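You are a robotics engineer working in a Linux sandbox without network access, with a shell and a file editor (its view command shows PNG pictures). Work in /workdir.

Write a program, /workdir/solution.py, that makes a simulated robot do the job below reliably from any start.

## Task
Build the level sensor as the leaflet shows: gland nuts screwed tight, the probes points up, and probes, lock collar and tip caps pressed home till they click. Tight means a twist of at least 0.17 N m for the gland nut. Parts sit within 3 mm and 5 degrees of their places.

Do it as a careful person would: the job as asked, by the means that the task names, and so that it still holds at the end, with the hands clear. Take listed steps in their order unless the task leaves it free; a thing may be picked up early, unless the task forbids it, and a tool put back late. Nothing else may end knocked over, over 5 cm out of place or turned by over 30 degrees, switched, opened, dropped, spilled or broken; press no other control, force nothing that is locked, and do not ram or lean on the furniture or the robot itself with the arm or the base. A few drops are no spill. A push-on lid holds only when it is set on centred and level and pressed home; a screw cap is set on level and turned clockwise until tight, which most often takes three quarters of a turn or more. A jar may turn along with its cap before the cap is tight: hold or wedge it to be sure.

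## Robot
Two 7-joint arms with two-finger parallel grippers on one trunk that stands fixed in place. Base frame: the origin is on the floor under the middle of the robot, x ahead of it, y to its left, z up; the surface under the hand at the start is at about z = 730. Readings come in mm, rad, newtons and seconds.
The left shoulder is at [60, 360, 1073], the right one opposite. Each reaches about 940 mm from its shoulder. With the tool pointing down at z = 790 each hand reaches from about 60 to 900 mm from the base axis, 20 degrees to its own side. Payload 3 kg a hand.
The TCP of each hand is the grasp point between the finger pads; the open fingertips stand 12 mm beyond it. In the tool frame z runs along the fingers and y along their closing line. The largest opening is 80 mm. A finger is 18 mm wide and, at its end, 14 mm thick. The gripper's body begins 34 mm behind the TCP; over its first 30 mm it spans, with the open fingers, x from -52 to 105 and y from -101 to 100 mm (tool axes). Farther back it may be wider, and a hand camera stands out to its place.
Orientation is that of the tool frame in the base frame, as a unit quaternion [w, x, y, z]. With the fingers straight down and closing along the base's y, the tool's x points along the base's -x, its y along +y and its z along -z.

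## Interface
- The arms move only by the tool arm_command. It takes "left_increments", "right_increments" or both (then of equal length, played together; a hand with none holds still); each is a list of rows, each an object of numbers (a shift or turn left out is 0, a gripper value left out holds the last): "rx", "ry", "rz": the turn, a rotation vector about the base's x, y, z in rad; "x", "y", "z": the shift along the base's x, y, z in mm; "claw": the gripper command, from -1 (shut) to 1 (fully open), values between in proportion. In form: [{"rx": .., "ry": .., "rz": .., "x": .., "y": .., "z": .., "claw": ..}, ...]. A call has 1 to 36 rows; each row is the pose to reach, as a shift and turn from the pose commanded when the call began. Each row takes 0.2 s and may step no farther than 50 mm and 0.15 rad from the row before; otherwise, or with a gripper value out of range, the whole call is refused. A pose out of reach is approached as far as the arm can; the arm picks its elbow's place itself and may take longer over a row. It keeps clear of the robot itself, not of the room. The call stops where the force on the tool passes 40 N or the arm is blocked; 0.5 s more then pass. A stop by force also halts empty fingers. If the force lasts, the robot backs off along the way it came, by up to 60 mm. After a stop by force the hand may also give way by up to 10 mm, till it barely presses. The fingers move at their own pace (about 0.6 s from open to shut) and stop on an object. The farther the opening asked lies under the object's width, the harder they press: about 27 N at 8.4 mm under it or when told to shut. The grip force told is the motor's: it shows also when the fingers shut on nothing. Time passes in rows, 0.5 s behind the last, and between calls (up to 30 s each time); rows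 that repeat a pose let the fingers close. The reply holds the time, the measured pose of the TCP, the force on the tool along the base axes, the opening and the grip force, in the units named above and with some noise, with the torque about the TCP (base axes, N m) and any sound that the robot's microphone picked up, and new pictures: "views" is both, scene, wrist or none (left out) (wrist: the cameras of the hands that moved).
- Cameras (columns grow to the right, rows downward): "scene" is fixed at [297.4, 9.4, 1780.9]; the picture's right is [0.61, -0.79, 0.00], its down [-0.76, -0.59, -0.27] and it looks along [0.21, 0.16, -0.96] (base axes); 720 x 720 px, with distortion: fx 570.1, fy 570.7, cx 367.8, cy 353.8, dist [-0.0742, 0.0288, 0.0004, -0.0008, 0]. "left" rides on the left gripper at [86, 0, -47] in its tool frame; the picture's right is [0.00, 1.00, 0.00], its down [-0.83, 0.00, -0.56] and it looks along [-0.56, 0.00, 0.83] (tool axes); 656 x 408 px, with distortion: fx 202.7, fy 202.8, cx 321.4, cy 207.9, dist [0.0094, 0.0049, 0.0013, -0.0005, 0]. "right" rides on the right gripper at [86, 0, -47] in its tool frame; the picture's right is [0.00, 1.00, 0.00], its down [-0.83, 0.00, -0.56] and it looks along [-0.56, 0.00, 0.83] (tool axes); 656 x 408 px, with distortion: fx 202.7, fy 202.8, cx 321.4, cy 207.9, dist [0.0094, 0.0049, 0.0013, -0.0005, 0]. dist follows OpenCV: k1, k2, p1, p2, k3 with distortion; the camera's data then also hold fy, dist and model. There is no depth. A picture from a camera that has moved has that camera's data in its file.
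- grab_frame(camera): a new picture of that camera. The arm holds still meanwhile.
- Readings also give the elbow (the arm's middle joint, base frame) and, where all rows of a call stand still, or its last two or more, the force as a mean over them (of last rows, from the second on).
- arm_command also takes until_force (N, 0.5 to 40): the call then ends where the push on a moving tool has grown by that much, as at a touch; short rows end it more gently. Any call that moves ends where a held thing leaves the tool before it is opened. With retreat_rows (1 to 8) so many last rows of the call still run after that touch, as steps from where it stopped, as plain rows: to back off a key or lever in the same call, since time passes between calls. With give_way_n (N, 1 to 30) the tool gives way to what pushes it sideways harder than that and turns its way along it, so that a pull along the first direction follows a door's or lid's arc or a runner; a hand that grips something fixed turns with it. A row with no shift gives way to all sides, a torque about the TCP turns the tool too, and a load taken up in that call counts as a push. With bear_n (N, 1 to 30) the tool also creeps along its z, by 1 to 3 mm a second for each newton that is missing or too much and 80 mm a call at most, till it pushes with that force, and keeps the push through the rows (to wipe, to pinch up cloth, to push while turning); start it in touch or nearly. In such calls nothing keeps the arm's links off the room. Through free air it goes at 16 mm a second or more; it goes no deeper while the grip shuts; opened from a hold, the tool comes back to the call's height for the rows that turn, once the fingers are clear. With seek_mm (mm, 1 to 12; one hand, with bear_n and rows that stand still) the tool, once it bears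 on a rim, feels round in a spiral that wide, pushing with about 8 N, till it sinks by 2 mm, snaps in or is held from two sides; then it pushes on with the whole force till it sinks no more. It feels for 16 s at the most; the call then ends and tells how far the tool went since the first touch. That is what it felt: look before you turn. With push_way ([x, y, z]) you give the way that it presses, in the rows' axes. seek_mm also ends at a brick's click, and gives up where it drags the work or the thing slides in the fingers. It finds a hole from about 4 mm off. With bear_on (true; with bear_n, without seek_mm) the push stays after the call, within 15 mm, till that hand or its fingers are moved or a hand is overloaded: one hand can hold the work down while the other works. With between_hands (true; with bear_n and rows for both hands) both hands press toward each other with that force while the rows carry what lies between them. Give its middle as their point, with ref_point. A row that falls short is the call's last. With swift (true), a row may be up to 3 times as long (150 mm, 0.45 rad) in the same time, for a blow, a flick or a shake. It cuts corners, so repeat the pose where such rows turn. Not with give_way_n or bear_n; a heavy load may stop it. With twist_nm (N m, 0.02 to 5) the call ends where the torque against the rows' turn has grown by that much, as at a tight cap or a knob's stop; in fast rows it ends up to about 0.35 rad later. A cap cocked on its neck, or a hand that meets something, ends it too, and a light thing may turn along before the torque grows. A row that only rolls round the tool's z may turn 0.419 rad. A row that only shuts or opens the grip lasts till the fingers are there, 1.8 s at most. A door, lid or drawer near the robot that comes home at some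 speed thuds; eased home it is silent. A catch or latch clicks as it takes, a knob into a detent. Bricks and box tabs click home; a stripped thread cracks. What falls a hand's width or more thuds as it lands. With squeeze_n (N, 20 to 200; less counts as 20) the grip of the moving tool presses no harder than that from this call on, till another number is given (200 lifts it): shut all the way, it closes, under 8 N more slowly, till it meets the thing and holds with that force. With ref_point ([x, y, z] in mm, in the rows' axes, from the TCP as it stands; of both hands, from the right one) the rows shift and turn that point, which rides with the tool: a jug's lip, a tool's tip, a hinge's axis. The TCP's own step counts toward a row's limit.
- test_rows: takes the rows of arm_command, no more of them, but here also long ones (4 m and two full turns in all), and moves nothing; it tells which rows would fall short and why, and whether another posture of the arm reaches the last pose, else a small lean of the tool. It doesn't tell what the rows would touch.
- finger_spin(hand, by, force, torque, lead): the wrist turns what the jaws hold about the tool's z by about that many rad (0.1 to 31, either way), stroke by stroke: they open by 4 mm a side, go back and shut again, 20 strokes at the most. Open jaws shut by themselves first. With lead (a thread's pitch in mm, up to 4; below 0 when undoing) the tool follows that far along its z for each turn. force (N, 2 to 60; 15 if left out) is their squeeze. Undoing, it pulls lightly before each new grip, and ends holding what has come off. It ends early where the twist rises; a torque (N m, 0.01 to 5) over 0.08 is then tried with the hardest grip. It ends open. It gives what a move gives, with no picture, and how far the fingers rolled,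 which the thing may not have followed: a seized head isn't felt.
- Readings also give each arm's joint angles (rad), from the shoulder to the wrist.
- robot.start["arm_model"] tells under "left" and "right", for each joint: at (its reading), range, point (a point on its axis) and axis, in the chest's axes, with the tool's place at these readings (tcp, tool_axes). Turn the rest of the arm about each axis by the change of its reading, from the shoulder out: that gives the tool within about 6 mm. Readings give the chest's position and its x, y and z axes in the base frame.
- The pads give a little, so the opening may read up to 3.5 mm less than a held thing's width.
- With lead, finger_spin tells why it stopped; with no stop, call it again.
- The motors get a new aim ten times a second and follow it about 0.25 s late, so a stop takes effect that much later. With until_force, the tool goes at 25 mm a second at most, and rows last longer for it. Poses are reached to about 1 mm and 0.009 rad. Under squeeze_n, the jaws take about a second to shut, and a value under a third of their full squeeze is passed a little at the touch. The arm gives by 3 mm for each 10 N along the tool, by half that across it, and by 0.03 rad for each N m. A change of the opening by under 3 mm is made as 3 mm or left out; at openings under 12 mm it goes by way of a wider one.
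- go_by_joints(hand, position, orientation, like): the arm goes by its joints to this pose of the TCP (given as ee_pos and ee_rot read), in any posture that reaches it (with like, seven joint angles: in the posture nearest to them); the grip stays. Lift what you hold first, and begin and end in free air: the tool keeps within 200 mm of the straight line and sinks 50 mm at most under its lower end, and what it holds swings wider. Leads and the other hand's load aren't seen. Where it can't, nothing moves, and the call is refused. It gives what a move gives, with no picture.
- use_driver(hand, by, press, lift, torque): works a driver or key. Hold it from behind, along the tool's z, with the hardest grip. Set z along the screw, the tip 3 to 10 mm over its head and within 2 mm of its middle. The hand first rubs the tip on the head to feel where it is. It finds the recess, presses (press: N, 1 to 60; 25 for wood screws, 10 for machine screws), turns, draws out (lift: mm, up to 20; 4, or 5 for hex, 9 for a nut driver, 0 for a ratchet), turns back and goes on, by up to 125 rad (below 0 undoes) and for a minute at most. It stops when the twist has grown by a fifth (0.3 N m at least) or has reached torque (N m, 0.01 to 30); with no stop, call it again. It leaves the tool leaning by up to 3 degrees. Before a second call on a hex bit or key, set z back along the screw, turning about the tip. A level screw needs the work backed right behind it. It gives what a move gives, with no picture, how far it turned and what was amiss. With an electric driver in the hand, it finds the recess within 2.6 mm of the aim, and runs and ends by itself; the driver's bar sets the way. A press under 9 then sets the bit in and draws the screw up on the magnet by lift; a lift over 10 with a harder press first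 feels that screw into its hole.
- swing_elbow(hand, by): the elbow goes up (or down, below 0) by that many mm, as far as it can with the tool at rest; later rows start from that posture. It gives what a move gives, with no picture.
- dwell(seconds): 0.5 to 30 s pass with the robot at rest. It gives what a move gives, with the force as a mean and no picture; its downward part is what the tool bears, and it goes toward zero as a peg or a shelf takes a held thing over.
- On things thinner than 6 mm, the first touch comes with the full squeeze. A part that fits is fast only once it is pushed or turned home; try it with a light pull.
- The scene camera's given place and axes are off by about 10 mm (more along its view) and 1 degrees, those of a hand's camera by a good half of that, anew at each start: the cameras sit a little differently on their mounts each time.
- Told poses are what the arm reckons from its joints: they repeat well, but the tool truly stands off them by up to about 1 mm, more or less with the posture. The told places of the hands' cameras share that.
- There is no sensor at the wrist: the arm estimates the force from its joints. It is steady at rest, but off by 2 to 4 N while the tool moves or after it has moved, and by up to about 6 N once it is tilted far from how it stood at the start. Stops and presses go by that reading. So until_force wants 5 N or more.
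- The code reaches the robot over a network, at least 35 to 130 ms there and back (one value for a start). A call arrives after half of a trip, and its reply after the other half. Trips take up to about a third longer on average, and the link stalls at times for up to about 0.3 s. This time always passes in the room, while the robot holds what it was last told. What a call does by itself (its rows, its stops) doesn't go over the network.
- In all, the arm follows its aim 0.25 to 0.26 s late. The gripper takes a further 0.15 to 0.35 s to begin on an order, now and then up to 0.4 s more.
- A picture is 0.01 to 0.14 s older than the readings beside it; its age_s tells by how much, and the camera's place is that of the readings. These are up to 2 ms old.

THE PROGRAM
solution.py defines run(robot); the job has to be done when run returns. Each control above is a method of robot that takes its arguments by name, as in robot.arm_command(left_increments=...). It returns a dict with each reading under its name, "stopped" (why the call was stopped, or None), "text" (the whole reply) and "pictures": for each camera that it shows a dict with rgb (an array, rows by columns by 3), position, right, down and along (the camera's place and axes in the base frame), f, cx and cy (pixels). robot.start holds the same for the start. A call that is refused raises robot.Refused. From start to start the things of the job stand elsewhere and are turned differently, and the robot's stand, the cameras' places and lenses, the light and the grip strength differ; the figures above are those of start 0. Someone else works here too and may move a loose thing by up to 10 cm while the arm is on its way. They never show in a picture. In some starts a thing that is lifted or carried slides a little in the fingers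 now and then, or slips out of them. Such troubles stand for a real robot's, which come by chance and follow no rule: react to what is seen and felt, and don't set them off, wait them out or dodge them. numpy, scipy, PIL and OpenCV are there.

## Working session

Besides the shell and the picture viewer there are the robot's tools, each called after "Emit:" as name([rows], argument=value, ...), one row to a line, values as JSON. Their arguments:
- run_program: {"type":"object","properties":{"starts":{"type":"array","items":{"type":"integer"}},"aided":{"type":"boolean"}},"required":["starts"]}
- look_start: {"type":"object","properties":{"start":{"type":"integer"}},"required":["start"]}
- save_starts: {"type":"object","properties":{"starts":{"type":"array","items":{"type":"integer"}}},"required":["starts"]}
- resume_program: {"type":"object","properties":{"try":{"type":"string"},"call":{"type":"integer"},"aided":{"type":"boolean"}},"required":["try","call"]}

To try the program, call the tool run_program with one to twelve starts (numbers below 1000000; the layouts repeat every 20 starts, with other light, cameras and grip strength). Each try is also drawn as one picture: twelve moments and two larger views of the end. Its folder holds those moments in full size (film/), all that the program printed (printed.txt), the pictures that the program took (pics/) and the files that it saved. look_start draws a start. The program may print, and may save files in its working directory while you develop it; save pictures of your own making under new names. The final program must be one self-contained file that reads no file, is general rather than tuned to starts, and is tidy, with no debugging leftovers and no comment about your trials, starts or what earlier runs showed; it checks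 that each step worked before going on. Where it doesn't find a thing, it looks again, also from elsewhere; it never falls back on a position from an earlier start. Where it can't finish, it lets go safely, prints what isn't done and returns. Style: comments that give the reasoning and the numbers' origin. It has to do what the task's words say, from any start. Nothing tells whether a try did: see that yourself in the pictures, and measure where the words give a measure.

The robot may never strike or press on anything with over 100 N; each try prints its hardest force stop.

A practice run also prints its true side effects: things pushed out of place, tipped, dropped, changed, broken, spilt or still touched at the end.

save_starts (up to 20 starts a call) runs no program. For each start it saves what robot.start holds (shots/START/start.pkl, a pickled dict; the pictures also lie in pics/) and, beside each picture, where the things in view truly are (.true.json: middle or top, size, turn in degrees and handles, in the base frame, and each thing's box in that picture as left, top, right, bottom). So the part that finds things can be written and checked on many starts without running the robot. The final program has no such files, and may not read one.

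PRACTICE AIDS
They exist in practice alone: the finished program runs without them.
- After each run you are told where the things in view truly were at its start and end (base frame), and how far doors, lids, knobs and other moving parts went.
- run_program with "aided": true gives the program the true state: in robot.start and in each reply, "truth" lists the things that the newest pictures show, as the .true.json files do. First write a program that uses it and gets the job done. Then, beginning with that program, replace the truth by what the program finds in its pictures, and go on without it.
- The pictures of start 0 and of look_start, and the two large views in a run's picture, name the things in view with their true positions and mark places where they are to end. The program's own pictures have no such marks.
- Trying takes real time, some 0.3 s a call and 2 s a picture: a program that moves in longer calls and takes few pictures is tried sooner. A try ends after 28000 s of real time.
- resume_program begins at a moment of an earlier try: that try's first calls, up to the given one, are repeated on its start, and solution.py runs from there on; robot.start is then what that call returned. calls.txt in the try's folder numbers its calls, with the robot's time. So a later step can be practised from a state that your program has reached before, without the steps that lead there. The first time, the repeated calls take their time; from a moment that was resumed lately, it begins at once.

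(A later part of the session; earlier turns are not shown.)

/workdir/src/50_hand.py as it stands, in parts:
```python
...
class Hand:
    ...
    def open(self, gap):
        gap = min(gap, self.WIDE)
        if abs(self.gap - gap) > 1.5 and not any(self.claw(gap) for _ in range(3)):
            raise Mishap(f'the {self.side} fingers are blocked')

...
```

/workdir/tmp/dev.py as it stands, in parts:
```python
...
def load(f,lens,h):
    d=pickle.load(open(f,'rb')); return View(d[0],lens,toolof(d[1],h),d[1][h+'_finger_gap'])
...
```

Emit:
run_program(starts=[60,61,62,63,64,65,66,67,68,69,70,77], aided=true)

```text
start 60: the program ran to its end; ended at 2452 s after 1577 calls; force stops 0; side effects: none; picture: runs/023_start60/film.png
truly, at the start (base frame, mm): sensor head middle [614.0, 274.0, 762.0], turned -13.0 degrees; flange gasket middle [491.0, 619.0, 753.0], turned -92.0 degrees; mounting plate middle [563.0, 617.0, 753.0], turned -92.0 degrees; yellow sleeve middle [645.0, -40.0, 800.0], turned -90.0 degrees; red sleeve middle [645.0, -95.0, 800.0], turned -90.0 degrees; green sleeve middle [645.0, 15.0, 800.0], turned -90.0 degrees; spacer bar middle [575.0, 35.0, 755.0], turned -90.0 degrees; gland nut middle [528.0, 70.0, 748.0], turned 132.0 degrees; ground probe middle [640.0, 699.0, 842.0], turned -92.0 degrees; tip cap middle [483.0, -65.0, 750.0], turned -90.0 degrees; gland nut middle [728.0, 63.0, 739.0], turned -113.0 degrees; ground probe middle [639.0, 649.0, 842.0], turned -92.0 degrees; tip cap middle [473.0, -143.0, 736.0], turned -89.0 degrees; gland nut middle [702.0, -39.0, 742.0], turned -87.0 degrees; ground probe middle [637.0, 599.0, 842.0], turned -92.0 degrees; tip cap middle [612.0, -118.0, 745.0], turned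 35.0 degrees
truly, at the end (base frame, mm): sensor head middle [480.0, 188.0, 762.0], turned -4.0 degrees; flange gasket middle [471.0, 189.0, 776.0], turned -4.0 degrees; mounting plate middle [470.0, 189.0, 780.0], turned -3.0 degrees; yellow sleeve middle [425.0, 193.0, 862.0], turned -55.0 degrees; red sleeve middle [471.0, 189.0, 862.0], turned 150.0 degrees; green sleeve middle [517.0, 186.0, 862.0], turned -133.0 degrees; spacer bar middle [471.0, 189.0, 927.0], turned -4.0 degrees; gland nut middle [516.0, 186.0, 792.0], turned 167.0 degrees; ground probe middle [425.0, 193.0, 865.0], turned -174.0 degrees; tip cap middle [516.0, 186.0, 960.0], turned -90.0 degrees; gland nut middle [471.0, 189.0, 792.0], turned 23.0 degrees; ground probe middle [470.0, 189.0, 866.0], turned -168.0 degrees; tip cap middle [425.0, 193.0, 960.0], turned 108.0 degrees; gland nut middle [425.0, 193.0, 792.0], turned -115.0 degrees; ground probe middle [516.0, 186.0, 865.0], turned -168.0 degrees; tip cap middle [471.0, 189.0, 960.0], turned -5.0 degrees
Trying again: the sensor head slipped out of the fingers.
Trying again: the gland nut is no longer where it was.
Trying again: the gland nut slipped out of the fingers.
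Trying again: the gland nut slipped out of the fingers.
Trying again: the gland nut is not where it was.
Trying again: the gland nut slipped out of the fingers.
Trying again: the red sleeve slipped out of the fingers.
Trying again: the red sleeve was hard to get at.
Trying again: the lock collar slipped out of the fingers.
Trying again: the tip cap slipped out of the fingers.
Trying again: the tip cap slipped out of the fingers.
Trying again: the tip cap slipped out of the fingers.
The level sensor is built.

start 61: the program ran to its end; ended at 2157 s after 1333 calls; force stops 0; side effects: none; picture: runs/023_start61/film.png
truly, at the start (base frame, mm): sensor head middle [709.0, 312.0, 762.0], turned 134.0 degrees; flange gasket middle [543.0, 615.0, 753.0], turned -90.0 degrees; mounting plate middle [615.0, 615.0, 753.0], turned -90.0 degrees; yellow sleeve middle [695.0, -40.0, 800.0], turned -90.0 degrees; red sleeve middle [695.0, -95.0, 800.0], turned -90.0 degrees; green sleeve middle [695.0, 15.0, 800.0], turned -90.0 degrees; spacer bar middle [625.0, 35.0, 755.0], turned -90.0 degrees; gland nut middle [478.0, 83.0, 748.0], turned 16.0 degrees; ground probe middle [689.0, 700.0, 842.0], turned -90.0 degrees; tip cap middle [576.0, -28.0, 745.0], turned 7.0 degrees; gland nut middle [714.0, 60.0, 748.0], turned 98.0 degrees; ground probe middle [689.0, 650.0, 842.0], turned -90.0 degrees; tip cap middle [731.0, -141.0, 736.0], turned -96.0 degrees; gland nut middle [639.0, -145.0, 742.0], turned -180.0 degrees; ground probe middle [689.0, 600.0, 842.0], turned -90.0 degrees; tip cap middle [452.0, -82.0, 736.0], turned 124.0 degrees
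truly, at the end (base frame, mm): sensor head middle [509.0, 189.0, 762.0], turned 178.0 degrees; mounting plate middle [519.0, 189.0, 780.0], turned -1.0 degrees; yellow sleeve middle [564.0, 187.0, 862.0], turned -51.0 degrees; red sleeve middle [519.0, 188.0, 862.0], turned -41.0 degrees; green sleeve middle [472.0, 190.0, 862.0], turned -53.0 degrees; spacer bar middle [519.0, 188.0, 927.0], turned -1.0 degrees; gland nut middle [473.0, 190.0, 792.0], turned -6.0 degrees; ground probe middle [565.0, 187.0, 866.0], turned -170.0 degrees; tip cap middle [473.0, 190.0, 960.0], turned 137.0 degrees; gland nut middle [519.0, 188.0, 792.0], turned 93.0 degrees; tip cap middle [577.0, 134.0, 736.0], turned 11.0 degrees; gland nut middle [565.0, 187.0, 792.0], turned -76.0 degrees; ground probe middle [473.0, 190.0, 865.0], turned -151.0 degrees; tip cap middle [519.0, 188.0, 960.0], turned -152.0 degrees; lock collar middle [519.0, 188.0, 938.0], turned 95.0 degrees
Trying again: the mounting plate slipped out of the fingers.
Trying again: the gland nut slipped out of the fingers.
Trying again: the gland nut slipped out of the fingers.
Trying again: the yellow sleeve slipped out of the fingers.
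Trying again: the spacer bar slipped out of the fingers.
Trying again: the tip cap is not where it was.
Trying again: the tip cap slipped out of the fingers.
Trying again: the left arm found no way to where it has to go.
Trying again: the left arm found no way to where it has to go.
Trying again: the left arm found no way to where it has to go.
Trying again: the left arm found no way to where it has to go.
Trying again: the left arm found no way to where it has to go.
Trying again: the left arm found no way to where it has to go.
Trying again: the left arm found no way to where it has to go.
Trying again: the left arm found no way to where it has to go.
Trying again: the left arm found no way to where it has to go.
Trying again: the left arm found no way to where it has to go.
Trying again: the left arm found no way to where it has to go.
Trying again: the left arm found no way to where it has to go.
Trying again: the left arm found no way to where it has to go.
Trying again: the left arm found no way to where it has to go.
Trying again: the left arm found no way to where it has to go.
Trying again: the left arm found no way to where it has to go.
Trying again: the left arm found no way to where it has to go.
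Trying again: the left arm found no way to where it has to go.
Not done: tip cap on the outer stud.

start 62: the program ran to its end; ended at 1770 s after 1102 calls; force stops 0; side effects: none; picture: runs/023_start62/film.png
truly, at the start (base frame, mm): sensor head middle [574.0, 221.0, 762.0], turned 107.0 degrees; flange gasket middle [493.0, 565.0, 753.0], turned -90.0 degrees; mounting plate middle [565.0, 565.0, 753.0], turned -90.0 degrees; yellow sleeve middle [645.0, -90.0, 800.0], turned -90.0 degrees; red sleeve middle [645.0, -145.0, 800.0], turned -90.0 degrees; green sleeve middle [645.0, -35.0, 800.0], turned -90.0 degrees; spacer bar middle [575.0, -15.0, 755.0], turned -90.0 degrees; gland nut middle [657.0, 35.0, 748.0], turned 75.0 degrees; ground probe middle [639.0, 650.0, 842.0], turned -90.0 degrees; tip cap middle [527.0, -118.0, 745.0], turned -25.0 degrees; gland nut middle [491.0, 16.0, 748.0], turned -109.0 degrees; ground probe middle [639.0, 600.0, 842.0], turned -90.0 degrees; tip cap middle [521.0, -188.0, 740.0], turned -84.0 degrees; gland nut middle [700.0, -146.0, 742.0], turned 94.0 degrees; ground probe middle [639.0, 550.0, 842.0], turned -90.0 degrees; tip cap middle [465.0, -65.0, 745.0], turned 7.0 degrees
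truly, at the end (base frame, mm): sensor head middle [460.0, 184.0, 762.0], turned 178.0 degrees; flange gasket middle [470.0, 183.0, 776.0], turned -2.0 degrees; mounting plate middle [469.0, 183.0, 780.0], turned -1.0 degrees; yellow sleeve middle [515.0, 182.0, 862.0], turned -24.0 degrees; red sleeve middle [470.0, 184.0, 862.0], turned -32.0 degrees; green sleeve middle [423.0, 185.0, 862.0], turned -40.0 degrees; spacer bar middle [469.0, 183.0, 927.0], turned -2.0 degrees; gland nut middle [469.0, 184.0, 792.0], turned 144.0 degrees; ground probe middle [515.0, 182.0, 865.0], turned -164.0 degrees; tip cap middle [469.0, 184.0, 960.0], turned -60.0 degrees; gland nut middle [424.0, 185.0, 792.0], turned -130.0 degrees; ground probe middle [469.0, 183.0, 865.0], turned -170.0 degrees; tip cap middle [515.0, 182.0, 960.0], turned -37.0 degrees; gland nut middle [515.0, 182.0, 792.0], turned -114.0 degrees; ground probe middle [424.0, 185.0, 865.0], turned -163.0 degrees; tip cap middle [424.0, 185.0, 960.0], turned -43.0 degrees
Trying again: the mounting plate slipped out of the fingers.
Trying again: the gland nut is not where it was.
Trying again: the gland nut slipped out of the fingers.
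Trying again: the yellow sleeve slipped out of the fingers.
Trying again: the yellow sleeve slipped out of the fingers.
The level sensor is built.

start 63: the program ran to its end; ended at 1725 s after 1112 calls; force stops 0; side effects: none; picture: runs/023_start63/film.png
truly, at the start (base frame, mm): sensor head middle [666.0, 179.0, 762.0], turned 1.0 degrees; flange gasket middle [493.0, 465.0, 753.0], turned -90.0 degrees; mounting plate middle [565.0, 465.0, 753.0], turned -90.0 degrees; yellow sleeve middle [640.0, -186.0, 800.0], turned -87.0 degrees; red sleeve middle [642.0, -241.0, 800.0], turned -87.0 degrees; green sleeve middle [637.0, -132.0, 800.0], turned -87.0 degrees; spacer bar middle [566.0, -115.0, 755.0], turned -87.0 degrees; gland nut middle [485.0, -133.0, 748.0], turned -78.0 degrees; ground probe middle [639.0, 550.0, 842.0], turned -90.0 degrees; tip cap middle [673.0, -197.0, 745.0], turned 100.0 degrees; gland nut middle [710.0, -53.0, 739.0], turned 26.0 degrees; ground probe middle [640.0, 500.0, 842.0], turned -90.0 degrees; tip cap middle [395.0, -267.0, 736.0], turned -29.0 degrees; gland nut middle [599.0, -269.0, 748.0], turned -109.0 degrees; ground probe middle [640.0, 450.0, 842.0], turned -90.0 degrees; tip cap middle [406.0, -191.0, 736.0], turned 179.0 degrees
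truly, at the end (base frame, mm): sensor head middle [505.0, 112.0, 762.0], turned -8.0 degrees; flange gasket middle [495.0, 114.0, 776.0], turned -8.0 degrees; mounting plate middle [496.0, 113.0, 780.0], turned -8.0 degrees; yellow sleeve middle [640.0, -186.0, 800.0], turned -87.0 degrees; red sleeve middle [642.0, -241.0, 800.0], turned -87.0 degrees; green sleeve middle [637.0, -132.0, 800.0], turned -87.0 degrees; spacer bar middle [566.0, -115.0, 755.0], turned -87.0 degrees; gland nut middle [541.0, 107.0, 792.0], turned -113.0 degrees; ground probe middle [420.0, 236.0, 734.0], turned -31.0 degrees; tip cap middle [673.0, -197.0, 745.0], turned 101.0 degrees; gland nut middle [495.0, 113.0, 792.0], turned 115.0 degrees; ground probe middle [462.0, 175.0, 732.0], turned 90.0 degrees; tip cap middle [395.0, -267.0, 736.0], turned -29.0 degrees; gland nut middle [450.0, 120.0, 792.0], turned -44.0 degrees; ground probe middle [542.0, 107.0, 866.0], turned -170.0 degrees; tip cap middle [406.0, -191.0, 736.0], turned 179.0 degrees
Trying again: the gasket slipped out of the fingers.
Trying again: the mounting plate slipped out of the fingers.
Trying again: the probe slipped out of the fingers.
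Trying again: the probe slipped out of the fingers.
Trying again: the probe in the middle did not click.
Trying again: the probe in the middle did not click.
Trying again: the probe in the middle did not click.
Trying again: the probe in the middle did not click.
Trying again: the probe in the middle did not click.
Trying again: the probe in the middle did not click.
Trying again: the fingers did not shut on the probe.
Trying again: the probe in the middle did not click.
Trying again: the probe in the middle did not click.
Trying again: the probe in the middle did not click.
Trying again: the probe is not where it was.
Trying again: the probe was hard to get at.
Trying again: the probe in the middle did not click.
Trying again: the probe in the middle did not click.
Trying again: the probe in the middle did not click.
Not done: probe in the middle; probe on the outer stud; yellow sleeve on the outer stud; red sleeve in the middle; green sleeve at the cable gland; spacer bar; lock collar in the middle; tip cap at the cable gland; tip cap in the middle; tip cap on the outer stud.

start 64: the program ran to its end; ended at 1874 s after 1171 calls; force stops 2, the hardest at 40 N; side effects: none; picture: runs/023_start64/film.png
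truly, at the start (base frame, mm): sensor head middle [625.0, 45.0, 762.0], turned 172.0 degrees; flange gasket middle [493.0, 415.0, 753.0], turned -90.0 degrees; mounting plate middle [565.0, 415.0, 753.0], turned -90.0 degrees; yellow sleeve middle [645.0, -240.0, 800.0], turned -90.0 degrees; red sleeve middle [645.0, -295.0, 800.0], turned -90.0 degrees; green sleeve middle [645.0, -185.0, 800.0], turned -90.0 degrees; spacer bar middle [575.0, -165.0, 755.0], turned -90.0 degrees; gland nut middle [521.0, -56.0, 739.0], turned -13.0 degrees; ground probe middle [639.0, 500.0, 842.0], turned -90.0 degrees; tip cap middle [512.0, -260.0, 745.0], turned -56.0 degrees; gland nut middle [416.0, -162.0, 744.0], turned 76.0 degrees; ground probe middle [639.0, 450.0, 842.0], turned -90.0 degrees; tip cap middle [430.0, -249.0, 745.0], turned -107.0 degrees; gland nut middle [586.0, -311.0, 748.0], turned -85.0 degrees; ground probe middle [639.0, 400.0, 842.0], turned -90.0 degrees; tip cap middle [628.0, -343.0, 736.0], turned -87.0 degrees
truly, at the end (base frame, mm): sensor head middle [460.0, 128.0, 762.0], turned 180.0 degrees; flange gasket middle [469.0, 128.0, 776.0], turned 0.0 degrees; mounting plate middle [470.0, 128.0, 780.0], turned 0.0 degrees; yellow sleeve middle [515.0, 128.0, 862.0], turned -40.0 degrees; red sleeve middle [470.0, 128.0, 862.0], turned 95.0 degrees; green sleeve middle [423.0, 128.0, 862.0], turned -115.0 degrees; spacer bar middle [469.0, 128.0, 927.0], turned 0.0 degrees; gland nut middle [423.0, 128.0, 792.0], turned -9.0 degrees; ground probe middle [469.0, 128.0, 865.0], turned -151.0 degrees; tip cap middle [469.0, 128.0, 960.0], turned -21.0 degrees; gland nut middle [469.0, 128.0, 792.0], turned -162.0 degrees; ground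 probe middle [423.0, 128.0, 865.0], turned -121.0 degrees; tip cap middle [423.0, 128.0, 960.0], turned 146.0 degrees; gland nut middle [515.0, 128.0, 792.0], turned -11.0 degrees; ground probe middle [515.0, 128.0, 865.0], turned 178.0 degrees; tip cap middle [515.0, 128.0, 960.0], turned -71.0 degrees
Trying again: the probe slipped out of the fingers.
Trying again: the probe at the cable gland did not click.
Trying again: the probe at the cable gland did not click.
Trying again: the probe at the cable gland did not click.
Trying again: the fingers did not shut on the probe.
Trying again: the probe slipped out of the fingers.
Trying again: the fingers did not shut on the tip cap.
The level sensor is built.

start 65: the program ran to its end; ended at 1387 s after 819 calls; force stops 0; side effects: none; picture: runs/023_start65/film.png
truly, at the start (base frame, mm): sensor head middle [632.0, 216.0, 762.0], turned 162.0 degrees; flange gasket middle [543.0, 565.0, 753.0], turned -90.0 degrees; mounting plate middle [615.0, 565.0, 753.0], turned -90.0 degrees; yellow sleeve middle [695.0, -90.0, 800.0], turned -90.0 degrees; red sleeve middle [695.0, -145.0, 800.0], turned -90.0 degrees; green sleeve middle [695.0, -35.0, 800.0], turned -90.0 degrees; spacer bar middle [625.0, -15.0, 755.0], turned -90.0 degrees; gland nut middle [759.0, 3.0, 739.0], turned 49.0 degrees; ground probe middle [689.0, 650.0, 842.0], turned -90.0 degrees; tip cap middle [533.0, -115.0, 750.0], turned -90.0 degrees; gland nut middle [575.0, 18.0, 748.0], turned 45.0 degrees; ground probe middle [689.0, 600.0, 842.0], turned -90.0 degrees; tip cap middle [634.0, -157.0, 745.0], turned -90.0 degrees; gland nut middle [487.0, -143.0, 748.0], turned -5.0 degrees; ground probe middle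 [689.0, 550.0, 842.0], turned -90.0 degrees; tip cap middle [486.0, -56.0, 745.0], turned 92.0 degrees
truly, at the end (base frame, mm): sensor head middle [510.0, 139.0, 762.0], turned 179.0 degrees; mounting plate middle [519.0, 139.0, 780.0], turned 0.0 degrees; yellow sleeve middle [566.0, 138.0, 862.0], turned -32.0 degrees; red sleeve middle [520.0, 139.0, 862.0], turned -39.0 degrees; green sleeve middle [474.0, 140.0, 862.0], turned -21.0 degrees; spacer bar middle [520.0, 139.0, 927.0], turned -1.0 degrees; gland nut middle [520.0, 139.0, 792.0], turned 97.0 degrees; ground probe middle [566.0, 138.0, 865.0], turned -151.0 degrees; tip cap middle [520.0, 139.0, 960.0], turned -70.0 degrees; gland nut middle [474.0, 140.0, 792.0], turned 7.0 degrees; ground probe middle [520.0, 139.0, 865.0], turned -151.0 degrees; tip cap middle [566.0, 138.0, 960.0], turned -13.0 degrees; gland nut middle [566.0, 138.0, 792.0], turned -27.0 degrees; ground probe middle [474.0, 140.0, 865.0], turned -151.0 degrees; tip cap middle [474.0, 140.0, 960.0], turned -177.0 degrees; lock collar middle [520.0, 139.0, 938.0], turned 144.0 degrees
The level sensor is built.

start 66: the program ran to its end; ended at 1855 s after 1189 calls; force stops 0; side effects: none; picture: runs/023_start66/film.png
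truly, at the start (base frame, mm): sensor head middle [410.0, 139.0, 762.0], turned 84.0 degrees; flange gasket middle [393.0, 465.0, 753.0], turned -90.0 degrees; mounting plate middle [465.0, 465.0, 753.0], turned -90.0 degrees; yellow sleeve middle [545.0, -190.0, 800.0], turned -90.0 degrees; red sleeve middle [545.0, -245.0, 800.0], turned -90.0 degrees; green sleeve middle [545.0, -135.0, 800.0], turned -90.0 degrees; spacer bar middle [475.0, -115.0, 755.0], turned -90.0 degrees; gland nut middle [637.0, -41.0, 739.0], turned 3.0 degrees; ground probe middle [540.0, 550.0, 842.0], turned -90.0 degrees; tip cap middle [363.0, -221.0, 745.0], turned -149.0 degrees; gland nut middle [307.0, -91.0, 739.0], turned 115.0 degrees; ground probe middle [540.0, 500.0, 842.0], turned -90.0 degrees; tip cap middle [480.0, -269.0, 745.0], turned 59.0 degrees; gland nut middle [328.0, -252.0, 748.0], turned -90.0 degrees; ground probe middle [540.0, 450.0, 842.0], turned -90.0 degrees; tip cap middle [514.0, -157.0, 745.0], turned 95.0 degrees
truly, at the end (base frame, mm): sensor head middle [430.0, 111.0, 762.0], turned -1.0 degrees; mounting plate middle [421.0, 111.0, 780.0], turned 0.0 degrees; yellow sleeve middle [374.0, 112.0, 862.0], turned -52.0 degrees; red sleeve middle [421.0, 112.0, 862.0], turned -31.0 degrees; green sleeve middle [467.0, 111.0, 862.0], turned -52.0 degrees; spacer bar middle [421.0, 111.0, 927.0], turned 0.0 degrees; gland nut middle [421.0, 111.0, 792.0], turned 31.0 degrees; ground probe middle [375.0, 112.0, 865.0], turned -162.0 degrees; tip cap middle [421.0, 111.0, 960.0], turned -102.0 degrees; gland nut middle [467.0, 111.0, 792.0], turned 88.0 degrees; tip cap middle [375.0, 112.0, 960.0], turned 179.0 degrees; gland nut middle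 [375.0, 112.0, 792.0], turned -27.0 degrees; ground probe middle [467.0, 111.0, 865.0], turned -123.0 degrees; tip cap middle [467.0, 111.0, 960.0], turned -102.0 degrees; lock collar middle [421.0, 111.0, 938.0], turned 54.0 degrees; rod board middle [455.0, 465.0, 751.0], turned -90.0 degrees
Trying again: the gland nut slipped out of the fingers.
Trying again: the probe slipped out of the fingers.
Trying again: the yellow sleeve slipped out of the fingers.
Trying again: the lock collar slipped out of the fingers.
Trying again: the tip cap slipped out of the fingers.
The level sensor is built.

start 67: the program ran to its end; ended at 1819 s after 1070 calls; force stops 0; side effects: none; picture: runs/023_start67/film.png
truly, at the start (base frame, mm): sensor head middle [510.0, 305.0, 762.0], turned 70.0 degrees; flange gasket middle [393.0, 565.0, 753.0], turned -90.0 degrees; mounting plate middle [465.0, 565.0, 753.0], turned -90.0 degrees; yellow sleeve middle [545.0, -90.0, 800.0], turned -90.0 degrees; red sleeve middle [545.0, -145.0, 800.0], turned -90.0 degrees; green sleeve middle [545.0, -35.0, 800.0], turned -90.0 degrees; spacer bar middle [475.0, -15.0, 755.0], turned -90.0 degrees; gland nut middle [313.0, -38.0, 739.0], turned -74.0 degrees; ground probe middle [540.0, 650.0, 842.0], turned -90.0 degrees; tip cap middle [354.0, -90.0, 745.0], turned -95.0 degrees; gland nut middle [624.0, -5.0, 739.0], turned -14.0 degrees; ground probe middle [539.0, 600.0, 842.0], turned -90.0 degrees; tip cap middle [507.0, -167.0, 745.0], turned 19.0 degrees; gland nut middle [344.0, -160.0, 748.0], turned 103.0 degrees; ground probe middle [540.0, 550.0, 842.0], turned -90.0 degrees; tip cap middle [574.0, -148.0, 745.0], turned -175.0 degrees
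truly, at the end (base frame, mm): sensor head middle [429.0, 216.0, 762.0], turned -2.0 degrees; mounting plate middle [420.0, 216.0, 780.0], turned -1.0 degrees; yellow sleeve middle [373.0, 217.0, 862.0], turned -50.0 degrees; red sleeve middle [419.0, 216.0, 862.0], turned -40.0 degrees; green sleeve middle [465.0, 215.0, 862.0], turned -47.0 degrees; spacer bar middle [419.0, 216.0, 927.0], turned -2.0 degrees; gland nut middle [465.0, 215.0, 792.0], turned -104.0 degrees; ground probe middle [373.0, 217.0, 865.0], turned -162.0 degrees; tip cap middle [465.0, 215.0, 960.0], turned -5.0 degrees; gland nut middle [373.0, 217.0, 792.0], turned -91.0 degrees; tip cap middle [373.0, 217.0, 960.0], turned -71.0 degrees; gland nut middle [419.0, 216.0, 792.0], turned 147.0 degrees; ground probe middle [465.0, 215.0, 866.0], turned -165.0 degrees; tip cap middle [419.0, 216.0, 960.0], turned -96.0 degrees; lock collar middle [419.0, 216.0, 938.0], turned 97.0 degrees; rod board middle [455.0, 565.0, 751.0], turned -90.0 degrees
Trying again: the gland nut is no longer where it was.
Trying again: the gland nut is not where it was.
Trying again: the gland nut slipped out of the fingers.
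Trying again: the tip cap slipped out of the fingers.
The level sensor is built.

start 68: the program ran to its end; ended at 2647 s after 1717 calls; force stops 0; side effects: lp tip2 on the floor; picture: runs/023_start68/film.png
truly, at the start (base frame, mm): sensor head middle [704.0, 289.0, 762.0], turned -144.0 degrees; flange gasket middle [593.0, 565.0, 753.0], turned -90.0 degrees; mounting plate middle [665.0, 565.0, 753.0], turned -90.0 degrees; yellow sleeve middle [745.0, -90.0, 800.0], turned -90.0 degrees; red sleeve middle [745.0, -145.0, 800.0], turned -90.0 degrees; green sleeve middle [745.0, -35.0, 800.0], turned -90.0 degrees; spacer bar middle [675.0, -15.0, 755.0], turned -90.0 degrees; gland nut middle [562.0, 82.0, 743.0], turned 33.0 degrees; ground probe middle [739.0, 650.0, 842.0], turned -90.0 degrees; tip cap middle [557.0, -82.0, 745.0], turned -140.0 degrees; gland nut middle [623.0, 94.0, 739.0], turned -60.0 degrees; ground probe middle [739.0, 600.0, 842.0], turned -90.0 degrees; tip cap middle [628.0, -37.0, 745.0], turned 119.0 degrees; gland nut middle [514.0, -45.0, 743.0], turned -162.0 degrees; ground probe middle [739.0, 550.0, 842.0], turned -90.0 degrees; tip cap middle [806.0, -52.0, 736.0], turned 6.0 degrees
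truly, at the end (base frame, mm): sensor head middle [556.0, 197.0, 762.0], turned 176.0 degrees; flange gasket middle [564.0, 197.0, 776.0], turned -5.0 degrees; mounting plate middle [565.0, 197.0, 780.0], turned -4.0 degrees; yellow sleeve middle [611.0, 193.0, 862.0], turned 96.0 degrees; red sleeve middle [565.0, 196.0, 862.0], turned -25.0 degrees; green sleeve middle [519.0, 200.0, 862.0], turned -43.0 degrees; spacer bar middle [565.0, 196.0, 927.0], turned -4.0 degrees; gland nut middle [565.0, 197.0, 792.0], turned 89.0 degrees; ground probe middle [611.0, 193.0, 865.0], turned -141.0 degrees; tip cap middle [557.0, -82.0, 745.0], turned -140.0 degrees; gland nut middle [519.0, 200.0, 792.0], turned -91.0 degrees; ground probe middle [565.0, 197.0, 865.0], turned -167.0 degrees; tip cap middle [58.0, 451.0, 6.0], turned -75.0 degrees; gland nut middle [611.0, 193.0, 792.0], turned 137.0 degrees; ground probe middle [519.0, 200.0, 865.0], turned -143.0 degrees; tip cap middle [806.0, -52.0, 736.0], turned 6.0 degrees
Trying again: the gland nut on the outer stud did not go in.
Trying again: the gland nut on the outer stud did not go in.
Trying again: the yellow sleeve slipped out of the fingers.
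Trying again: the tip cap slipped out of the fingers.
Trying again: the tip cap was hard to get at.
Trying again: a tip cap is nowhere to be seen.
Trying again: the tip cap was hard to get at.
Trying again: a tip cap is nowhere to be seen.
Trying again: a tip cap is nowhere to be seen.
Not done: tip cap at the cable gland; tip cap in the middle; tip cap on the outer stud.

start 69: the program ran to its end; ended at 2284 s after 1478 calls; force stops 0; side effects: none; picture: runs/023_start69/film.png
truly, at the start (base frame, mm): sensor head middle [528.0, 227.0, 762.0], turned -152.0 degrees; flange gasket middle [435.0, 566.0, 753.0], turned -92.0 degrees; mounting plate middle [507.0, 564.0, 753.0], turned -92.0 degrees; yellow sleeve middle [595.0, -90.0, 800.0], turned -90.0 degrees; red sleeve middle [595.0, -145.0, 800.0], turned -90.0 degrees; green sleeve middle [595.0, -35.0, 800.0], turned -90.0 degrees; spacer bar middle [525.0, -15.0, 755.0], turned -90.0 degrees; gland nut middle [374.0, 82.0, 742.0], turned -153.0 degrees; ground probe middle [585.0, 647.0, 842.0], turned -92.0 degrees; tip cap middle [564.0, -110.0, 745.0], turned 178.0 degrees; gland nut middle [376.0, -24.0, 748.0], turned 136.0 degrees; ground probe middle [583.0, 597.0, 842.0], turned -92.0 degrees; tip cap middle [455.0, -186.0, 736.0], turned -91.0 degrees; gland nut middle [508.0, -143.0, 748.0], turned 17.0 degrees; ground probe middle [582.0, 547.0, 842.0], turned -92.0 degrees; tip cap middle [489.0, -64.0, 745.0], turned 94.0 degrees
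truly, at the end (base frame, mm): sensor head middle [417.0, 219.0, 762.0], turned 176.0 degrees; flange gasket middle [427.0, 219.0, 776.0], turned 176.0 degrees; mounting plate middle [426.0, 218.0, 780.0], turned -4.0 degrees; yellow sleeve middle [472.0, 215.0, 862.0], turned -54.0 degrees; red sleeve middle [426.0, 218.0, 862.0], turned 18.0 degrees; green sleeve middle [381.0, 222.0, 862.0], turned -129.0 degrees; spacer bar middle [426.0, 219.0, 927.0], turned -4.0 degrees; gland nut middle [381.0, 222.0, 792.0], turned 49.0 degrees; ground probe middle [472.0, 215.0, 865.0], turned -167.0 degrees; tip cap middle [426.0, 218.0, 960.0], turned -120.0 degrees; gland nut middle [426.0, 218.0, 792.0], turned 90.0 degrees; tip cap middle [381.0, 222.0, 960.0], turned -120.0 degrees; gland nut middle [472.0, 215.0, 792.0], turned 86.0 degrees; ground probe middle [380.0, 222.0, 865.0], turned -156.0 degrees; tip cap middle [472.0, 215.0, 960.0], turned 3.0 degrees; lock collar middle [426.0, 218.0, 938.0], turned 95.0 degrees
Trying again: the gasket slipped out of the fingers.
Trying again: the gasket was hard to get at.
Trying again: the gland nut slipped out of the fingers.
Trying again: the probe slipped out of the fingers.
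Trying again: the red sleeve slipped out of the fingers.
Trying again: the lock collar slipped out of the fingers.
Trying again: the tip cap slipped out of the fingers.
Trying again: the left arm found no way to where it has to go.
Trying again: the left arm found no way to where it has to go.
Trying again: the tip cap on the outer stud did not go in.
Trying again: the tip cap on the outer stud did not click.
The level sensor is built.

start 70: the program ran to its end; ended at 1347 s after 803 calls; force stops 1, the hardest at 47 N; side effects: none; picture: runs/023_start70/film.png
truly, at the start (base frame, mm): sensor head middle [565.0, 301.0, 762.0], turned 53.0 degrees; flange gasket middle [449.0, 565.0, 753.0], turned -90.0 degrees; mounting plate middle [521.0, 565.0, 753.0], turned -90.0 degrees; yellow sleeve middle [595.0, -90.0, 800.0], turned -90.0 degrees; red sleeve middle [595.0, -145.0, 800.0], turned -90.0 degrees; green sleeve middle [595.0, -35.0, 800.0], turned -90.0 degrees; spacer bar middle [525.0, -15.0, 755.0], turned -90.0 degrees; gland nut middle [463.0, 80.0, 744.0], turned 96.0 degrees; ground probe middle [595.0, 649.0, 842.0], turned -90.0 degrees; tip cap middle [627.0, -109.0, 745.0], turned 32.0 degrees; gland nut middle [418.0, 88.0, 739.0], turned -177.0 degrees; ground probe middle [595.0, 599.0, 842.0], turned -90.0 degrees; tip cap middle [481.0, -66.0, 745.0], turned -159.0 degrees; gland nut middle [398.0, -172.0, 748.0], turned -30.0 degrees; ground probe middle [595.0, 549.0, 842.0], turned -90.0 degrees; tip cap middle [548.0, -179.0, 745.0], turned -165.0 degrees
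truly, at the end (base frame, mm): sensor head middle [427.0, 217.0, 762.0], turned 0.0 degrees; flange gasket middle [417.0, 217.0, 776.0], turned 0.0 degrees; mounting plate middle [418.0, 217.0, 780.0], turned 1.0 degrees; yellow sleeve middle [596.0, -90.0, 800.0], turned -90.0 degrees; red sleeve middle [596.0, -145.0, 800.0], turned -90.0 degrees; green sleeve middle [596.0, -35.0, 800.0], turned -90.0 degrees; spacer bar middle [526.0, -15.0, 755.0], turned -90.0 degrees; gland nut middle [418.0, 217.0, 792.0], turned 126.0 degrees; ground probe middle [418.0, 217.0, 865.0], turned -161.0 degrees; tip cap middle [629.0, -109.0, 745.0], turned 69.0 degrees; gland nut middle [464.0, 217.0, 792.0], turned 144.0 degrees; ground probe middle [629.0, 279.0, 732.0], turned 180.0 degrees; tip cap middle [479.0, -66.0, 745.0], turned 168.0 degrees; gland nut middle [372.0, 217.0, 792.0], turned 14.0 degrees; ground probe middle [463.0, 216.0, 865.0], turned -162.0 degrees; tip cap middle [546.0, -179.0, 745.0], turned 164.0 degrees
Trying again: the mounting plate slipped out of the fingers.
Trying again: the left arm was stopped: stopped in row 2 (left hand): the force on the tool passed its limit at 47 N (the readings are from after the stop); the commanded pose is now the measured one.
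Trying again: the probe slipped out of the fingers.
Trying again: the probe in the middle did not click.
Trying again: the probe in the middle did not click.
Trying again: the probe in the middle did not click.
Trying again: the left arm found no way to where it has to go.
Trying again: the left arm found no way to where it has to go.
Trying again: the left arm found no way to where it has to go.
Trying again: the left arm found no way to where it has to go.
Trying again: the left arm found no way to where it has to go.
Trying again: the left arm found no way to where it has to go.
Trying again: the left arm found no way to where it has to go.
Trying again: the left arm found no way to where it has to go.
Trying again: the left arm found no way to where it has to go.
Trying again: the left arm found no way to where it has to go.
Trying again: the left arm found no way to where it has to go.
Trying again: the left arm found no way to where it has to go.
Trying again: the left arm found no way to where it has to go.
Trying again: the left arm found no way to where it has to go.
Trying again: the left arm found no way to where it has to go.
Trying again: the left arm found no way to where it has to go.
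Trying again: the left arm found no way to where it has to go.
Trying again: the left arm found no way to where it has to go.
Trying again: the left arm found no way to where it has to go.
Trying again: the left arm found no way to where it has to go.
Not done: probe on the outer stud; yellow sleeve on the outer stud; red sleeve in the middle; green sleeve at the cable gland; spacer bar; lock collar in the middle; tip cap at the cable gland; tip cap in the middle; tip cap on the outer stud.

start 77: the program ran to its end; ended at 1750 s after 1174 calls; force stops 0; side effects: none; picture: runs/023_start77/film.png
truly, at the start (base frame, mm): sensor head middle [608.0, 250.0, 762.0], turned -146.0 degrees; flange gasket middle [548.0, 575.0, 753.0], turned -95.0 degrees; mounting plate middle [620.0, 569.0, 753.0], turned -95.0 degrees; yellow sleeve middle [695.0, -90.0, 800.0], turned -90.0 degrees; red sleeve middle [695.0, -145.0, 800.0], turned -90.0 degrees; green sleeve middle [695.0, -35.0, 800.0], turned -90.0 degrees; spacer bar middle [625.0, -15.0, 755.0], turned -90.0 degrees; gland nut middle [783.0, 42.0, 739.0], turned -159.0 degrees; ground probe middle [702.0, 646.0, 842.0], turned -95.0 degrees; tip cap middle [533.0, -115.0, 750.0], turned -90.0 degrees; gland nut middle [464.0, 4.0, 743.0], turned 21.0 degrees; ground probe middle [697.0, 596.0, 842.0], turned -95.0 degrees; tip cap middle [654.0, -197.0, 736.0], turned -110.0 degrees; gland nut middle [756.0, -69.0, 742.0], turned -96.0 degrees; ground probe middle [693.0, 547.0, 842.0], turned -95.0 degrees; tip cap middle [481.0, -74.0, 745.0], turned 100.0 degrees
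truly, at the end (base frame, mm): sensor head middle [510.0, 140.0, 762.0], turned -180.0 degrees; flange gasket middle [520.0, 141.0, 776.0], turned 1.0 degrees; mounting plate middle [520.0, 140.0, 780.0], turned 1.0 degrees; yellow sleeve middle [695.0, -90.0, 800.0], turned -90.0 degrees; red sleeve middle [695.0, -145.0, 800.0], turned -90.0 degrees; green sleeve middle [695.0, -35.0, 800.0], turned -90.0 degrees; spacer bar middle [625.0, -15.0, 755.0], turned -90.0 degrees; gland nut middle [812.0, 86.0, 742.0], turned 141.0 degrees; ground probe middle [702.0, 646.0, 842.0], turned -95.0 degrees; tip cap middle [533.0, -115.0, 750.0], turned -90.0 degrees; gland nut middle [474.0, 140.0, 792.0], turned 102.0 degrees; ground probe middle [697.0, 596.0, 842.0], turned -95.0 degrees; tip cap middle [654.0, -197.0, 736.0], turned -110.0 degrees; gland nut middle [756.0, -69.0, 742.0], turned -96.0 degrees; ground probe middle [693.0, 547.0, 842.0], turned -95.0 degrees; tip cap middle [482.0, -72.0, 745.0], turned 67.0 degrees
Trying again: the mounting plate slipped out of the fingers.
Trying again: the gland nut slipped out of the fingers.
Trying again: a gland nut is nowhere to be seen.
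Trying again: a gland nut is nowhere to be seen.
Trying again: a gland nut is nowhere to be seen.
Trying again: a gland nut is nowhere to be seen.
Not done: gland nut in the middle; gland nut on the outer stud; probe at the cable gland; probe in the middle; probe on the outer stud; yellow sleeve on the outer stud; red sleeve in the middle; green sleeve at the cable gland; spacer bar; lock collar in the middle; tip cap at the cable gland; tip cap in the middle; tip cap on the outer stud.
```

```bash
cd /workdir; grep -h "  ends " runs/02[013]_start*/log.txt | cut -c14-130; echo; grep -v "test:" runs/023_start63/log.txt | grep -v "look v\|best 0.[0-3]\|track\|  offer\|  click\|== " | sed -n '/probe slipped/,$p' | cut -c1-190 | head -60
```

```text
 ends 1.07 probe [554.7 141.3 781.5] t90 err [ 0.7 -0.7 -3.5] truetilt 90 
 ends 1.16 probe [619.3 268.1 732. ] t90 err [ 0.3 -0.9  0. ] truetilt 90 
 ends 0.87 probe [521.4 187.9 767.4] t112 err [ 0.4 -0.1 -0.6] truetilt 69 flip
 ends 1.53 probe [724.1 121.7 732. ] t90 err [ 0.1 -0.3  0. ] truetilt 90 flip
 ends 1.14 probe [547.8 247.8 732. ] t90 err [2.8 2.8 0. ] truetilt 90 flip
 ends 0.83 probe [477.5 244.4 732. ] t90 err [15.5 69.4  0. ] truetilt 90 
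 ends 0.97 probe [680.2 149.4 732. ] t90 err [ 1.2 -0.6  0. ] truetilt 90 flip
 ends 1.21 probe [461.8 174.4 732. ] t90 err [-0.2 -0.6  0. ] truetilt 90 
  ends 1.21 probe [462.7 174.2 732. ] t90 err [ 0.7 -0.8  0. ] truetilt 90 
  ends 1.00 probe [675.7 214.5 732. ] t90 err [ 1.7 -0.5  0. ] truetilt 90 flip
 ends 0.99 probe [543.6 261.7 738.5] t87 err [1.6 2.7 0.5] truetilt 94 
 ends 1.68 probe [691.7 115.9 731.8] t90 err [-0.3 -0.1 -0.2] truetilt 90 flip
 ends 1.27 probe [691.1 112.7 732. ] t90 err [-1.9 -2.3  0. ] truetilt 90 flip
 ends 1.16 probe [585.5 155.5 732. ] t90 err [-0.5  0.5  0. ] truetilt 90 
 ends 1.34 probe [510.7 199.8 763. ] t71 err [ 0.7 -1.2 -0. ] truetilt 71 
 ends 0.85 probe [491.4 287.2 768.6] t111 err [-0.6  0.2  0.6] truetilt 69 flip
 ends 1.09 probe [628.9 278.4 730.9] t90 err [-0.1 -0.6 -1.1] truetilt 90 

 954.2 #516 MISHAP in offer the probe slipped out of the fingers
 954.2 #516   search probe [640.8 500.9 891.4] t0 {'everywhere': False}
 958.7 #521     swing_elbow 0 [438.2, 451.5, 1109.6] [1.2, 0.8, 0.5] 79.4 None  
 981.4 #539     swing_elbow 0 [647.0, 525.3, 978.7] [1.3, 0.2, -0.8] 79.4 None  
 983.0 #540   best 0.44 probe [732.8 674.  732. ] t90 err [  92.8  124.  -110. ] truetilt 0
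 983.0 #540   best 0.47 probe [711.4 667.7 732. ] t90 err [  71.4  117.7 -110. ] truetilt 0
 983.0 #540   best 0.51 probe [641.2 503.2 842.5] t0 err [1.2 1.2 0.5] truetilt 1
 983.0 #540   best 0.63 probe [640.4 550.5 842.5] t0 err [0.4 0.5 0.5] truetilt 0
 994.6 #551   best 0.54 probe [641.  503.3 842.5] t0 err [1.  1.3 0.5] truetilt 1
1002.0 #558   found_in None clicks 1 0
1002.0 #558   plan left probe 250 1
1002.0 #558   pick probe [641.  503.3 842.5] t0 
1009.0 #562     swing_elbow 0 [640.9, 503.2, 962.0] [0.3, -1.4, 1.2] 16.0 None  
1011.3 #564     fit(pick) 0.44 probe d [-0.7 -0.3  0. ] 
1017.1 #569   take probe [640.2 502.7 842.5] t0 left gap 3.4 stance [640.3 502.6 923.5] -20 -0 0 grip [  0.5   0.  180.5] up -0
1018.5 #573     INJECTED DROP probe [551.0, 287.5, 942.2]
1024.2 #574 MISHAP in follow the probe slipped out of the fingers
1024.2 #574   search probe [550.9 287.9 861.2] t0 {'everywhere': False}
1029.7 #579     swing_elbow 0 [361.5, 451.7, 1110.5] [2.0, -1.0, 0.0] 79.4 None  
1053.7 #598   best 0.81 probe [546.1 244.7 732. ] t90 err [ 1.1 -0.3  0. ] truetilt 90
1053.7 #598   best 0.44 probe [474.  144.4 775.5] t90 err [-47.   35.4 -89.5] truetilt 0
1053.7 #598   best 0.70 probe [536.  216.4 732. ] t90 err [ -9.  -28.6   0. ] truetilt 90
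1065.4 #608   best 0.54 probe [546.5 244.  732. ] t90 err [ 1.5 -1.   0. ] truetilt 90
1075.3 #616     swing_elbow 0 [586.3, 361.0, 767.1] [2.7, -0.5, 0.0] 79.4 None  
1089.8 #626   ends 1.14 probe [547.8 247.8 732. ] t90 err [2.8 2.8 0. ] truetilt 90 flip
1098.1 #633   found_in None clicks 1 0
1098.1 #633   plan left probe 31 23
1098.1 #633   pick probe [547.8 247.8 732. ] t90 
1105.8 #638     fit(pick) 0.56 probe d [-0.9 -0.4  0. ] 
1108.7 #642     arm_command 8 [541.4, 229.8, 742.7] [1.7, 0.4, 0.2] 16.3 stopped in row 7 (left hand): TOUCH  
1112.0 #643   take probe [547.3 247.3 732. ] t90 left gap 2.7 stance [541.7 230.9 742.6] -109 0 -0 grip [-82.2   0.   10.4] up 90
1118.4 #647     swing_elbow 0 [477.3, 98.4, 973.7] [2.9, 0.5, 0.1] 2.7 None  
1122.2 #649   regard steady 0.77 z 0.00 free 0.00 dfoot [ 0.  -0.1  0.1] dlean -0.1 err [-0.4 -0.6  2.9] truetilt 180
1128.8 #655     arm_command 8 [476.6, 97.4, 868.1] [3.1, 0.5, 1.4] 2.7 stopped in row 3 (left hand): TOUCH  
1131.4 #656 MISHAP in click the probe in the middle did not click
1134.2 #661   regard steady 0.77 z 0.00 free 0.00 dfoot [0.  0.1 0.2] dlean -0.1 err [-0.3 -0.2  2.3] truetilt 180
1140.8 #667     arm_command 8 [477.2, 97.6, 867.9] [2.4, -0.4, 1.5] 2.7 stopped in row 3 (left hand): TOUCH  
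1143.0 #668 MISHAP in click the probe in the middle did not click
1145.8 #673   regard steady 0.80 z 0.00 free 0.00 dfoot [-0.   0.3  0.4] dlean 0.0 err [ 0.  -0.2  2.7] truetilt 179
1152.4 #679     arm_command 8 [477.5, 97.1, 867.7] [2.5, 0.1, 1.7] 2.7 stopped in row 4 (left hand): TOUCH  
1154.8 #680 MISHAP in click the probe in the middle did not click
1154.8 #680   set_down 
1164.2 #685     arm_command 6 [462.5, 245.6, 742.3] [0.4, 1.0, 0.6] 2.7 stopped in row 10 (left hand): TOUCH  
1167.7 #686   release [462.5 245.5 742.3] -180 -0
1177.5 #694   found_in None clicks 1 0
1188.5 #704   best 0.65 probe [640.1 550.1 842.5] t0 err [0.1 0.1 0.5] truetilt 0
1188.5 #704   plan left probe 241 1
1188.5 #704   pick probe [640.1 550.1 842.5] t0 
1194.5 #709     swing_elbow 0 [640.1, 550.4, 962.2] [1.3, -1.2, -0.2] 16.0 None  
1196.7 #711     fit(pick) 0.65 probe d [0.1 0.1 0. ] 
1202.5 #716   take probe [640.3 550.3 842.5] t0 left gap 3.4 stance [640.5 550.  923.2] -30 -0 0 grip [  0.6   0.  180.2] up -0
1209.8 #721   regard steady 0.88 z 0.00 free 0.00 dfoot [-0.3  0.4 -0. ] dlean -0.0 err [ 0.2 -1.   0. ] truetilt 0
1214.5 #725     arm_command 8 [475.4, 114.1, 963.3] [1.2, -0.6, 2.2] 3.4 stopped in row 4 (left hand): TOUCH  
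1217.0 #726 MISHAP in click the probe in the middle did not click
1219.8 #731   regard steady 0.86 z 0.00 free 0.00 dfoot [ 0.   0.2 -0. ] dlean -0.0 err [-0.  -0.5 -0.2] truetilt 0
1225.5 #736     arm_command 8 [475.7, 114.9, 963.1] [2.8, -0.1, 2.3] 3.4 stopped in row 4 (left hand): TOUCH  
1228.0 #737 MISHAP in click the probe in the middle did not click
1230.8 #742   regard steady 0.84 z 0.00 free 0.00 dfoot [-0.  -0.2  0. ] dlean -0.0 err [ 0.3 -0.5 -0.2] truetilt 0
1237.6 #748     arm_command 8 [476.8, 114.5, 963.1] [1.0, -1.9, 3.4] 3.4 stopped in row 4 (left hand): TOUCH  
1240.0 #749 MISHAP in click the probe in the middle did not click
```

```bash
cd /workdir && grep -v "test:" runs/023_start63/log.txt | grep "track \|fit(track\|STATE\|INJECTED\|thud\|MISHAP\|find_again" | cut -c1-130 | sed -n '18,75p' | grep -v "fit(track) 0.[5-9]"; grep -n "look v" runs/023_start63/log.txt | sed -n '/ 9[0-9][0-9]\./p' | cut -c1-80 | head
```

```text
 308.5 #258   track True [475. 109. 730.] 0.2
 308.5 #258 STATE 2
 319.2 #266   track True [475.  109.2 730. ] 0.2
 349.3 #291   track True [475.  109.2 730. ] 0.2
 493.6 #320   track True [475.9 109.  730. ] 0.3
 493.6 #320 STATE 3
 534.3 #350   track True [475.9 109.  730. ] 0.3
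 677.5 #377   track True [476.1 109.  730. ] 0.5
 677.5 #377 STATE 4
 719.2 #407   track True [476.1 109.  730. ] 0.5
 858.6 #440   track True [476.1 108.8 730. ] 1.1
 858.6 #440 STATE 5
 871.3 #448   track True [475.8 108.1 730. ] 1.0
 903.0 #474   track True [475.8 108.1 730. ] 1.0
 922.4 #490   track True [476.4 108.2 730. ] 1.0
 922.4 #490 STATE 6
 949.3 #515     INJECTED DROP probe [640.4, 500.9, 972.2]
 954.2 #516 MISHAP in offer the probe slipped out of the fingers
1002.0 #558   track True [476.7 108.4 730. ] 1.0
1018.5 #573     INJECTED DROP probe [551.0, 287.5, 942.2]
1024.2 #574 MISHAP in follow the probe slipped out of the fingers
1098.1 #633   track True [476.7 108.3 730. ] 1.0
1122.2 #649     fit(track) 0.00 sensor head d [0. 0. 0.] 
1122.2 #649   track False [476.7 108.3 730. ] 1.0
1131.4 #656 MISHAP in click the probe in the middle did not click
1134.2 #661     fit(track) 0.00 sensor head d [0. 0. 0.] 
1134.2 #661   track False [476.7 108.3 730. ] 1.0
1143.0 #668 MISHAP in click the probe in the middle did not click
1145.8 #673     fit(track) 0.00 sensor head d [0. 0. 0.] 
1145.8 #673   track False [476.7 108.3 730. ] 1.0
1154.8 #680 MISHAP in click the probe in the middle did not click
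1177.5 #694     fit(track) 0.40 sensor head d [0.5 6.5 0. ] 
1177.5 #694   track True [477.2 114.8 730. ] -6.6
1209.8 #721   track True [477.2 114.8 730. ] -6.6
1217.0 #726 MISHAP in click the probe in the middle did not click
1219.8 #731   track True [477.2 114.8 730. ] -6.6
1228.0 #737 MISHAP in click the probe in the middle did not click
1230.8 #742   track True [477.2 114.8 730. ] -6.6
1240.0 #749 MISHAP in click the probe in the middle did not click
1265.2 #763   track True [477.5 115.7 730. ] -7.6
1308.5 #800 MISHAP in take the fingers did not shut on the probe
4:   9.2 #11   look v003 right [ 539.6 -151.3  909.5] 0 0 q [ 0.2  0.2  0.2  2.3
5:  12.3 #14   look v004 right [ 555.  -168.4  909.1] 75 -0 q [ 0.   0.2  0.3  2
6:  15.4 #17   look v005 right [ 577.3 -160.6  909.9] 150 0 q [-0.1  0.3  0.5  2
7:  22.9 #20   look v006 right [ 555.2 -130.5  909.4] -75 -0 q [ 0.4  0.2  0.   
24:  34.3 #25   look v007 left [545.2 459.5 909.5] 0 0 q [ 0.3  0.1 -0.5  2.4  0
25:  37.4 #28   look v008 left [547.4 392.8 909.5] 75 -0 q [ 0.4  0.1 -0.5  2.4 
26:  43.7 #32   look v009 left [546.9 528.2 937.5] -75 -0 q [ 0.1  0.1 -0.5  2.3
27:  49.3 #37   look v010 left [582.5 469.7 919.8] -150 -0 q [ 0.2  0.2 -0.4  2.
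78: 117.6 #102   look v023 left [519.3 465.3 947.6] 0 -0 q [ 0.4 -0.1 -0.7  2.5 
79: 120.7 #105   look v024 left [500.9 440.4 949.1] -75 -0 q [ 0.5 -0.1 -0.7  2.
```

```bash
cd /workdir && cat > tmp/t74.py <<'E'
import pickle,glob,sys,re,numpy as np
# moments at which the head truly moved after being sited
for d in sorted(glob.glob('/workdir/runs/02[013]_start*')):
    L=open(d+'/log.txt').read()
    if 'STATE 0' not in L: continue
    n0=int(re.findall(r'look v(\d+)',L[:L.index('STATE 0')])[-1]); last=None
    for f in sorted(glob.glob(d+'/v*.pkl')):
        n=int(f[-7:-4])
        if n<n0: continue
        t=[t for t in pickle.load(open(f,'rb'))['truth'] or [] if 'head' in t['name']]
        if not t: continue
        c=np.array(t[0]['centre'])
        if last is not None and np.linalg.norm(c-last[1])>3: print(d[-11:],last[0],n,last[1],c)
        last=(n,c)
E
python tmp/t74.py
```

```text
020_start28 73 74 [561. 200. 762.] [557. 202. 762.]
020_start41 48 49 [515. 185. 762.] [511. 185. 762.]
021_start40 46 47 [484. 189. 762.] [ 331. -367.   32.]
021_start57 46 47 [516. 139. 762.] [ 340. -386.   32.]
023_start63 117 118 [485. 109. 762.] [489. 110. 762.]
023_start63 118 119 [489. 110. 762.] [505. 112. 762.]
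023_start69 244 245 [416. 214. 762.] [417. 219. 762.]
```

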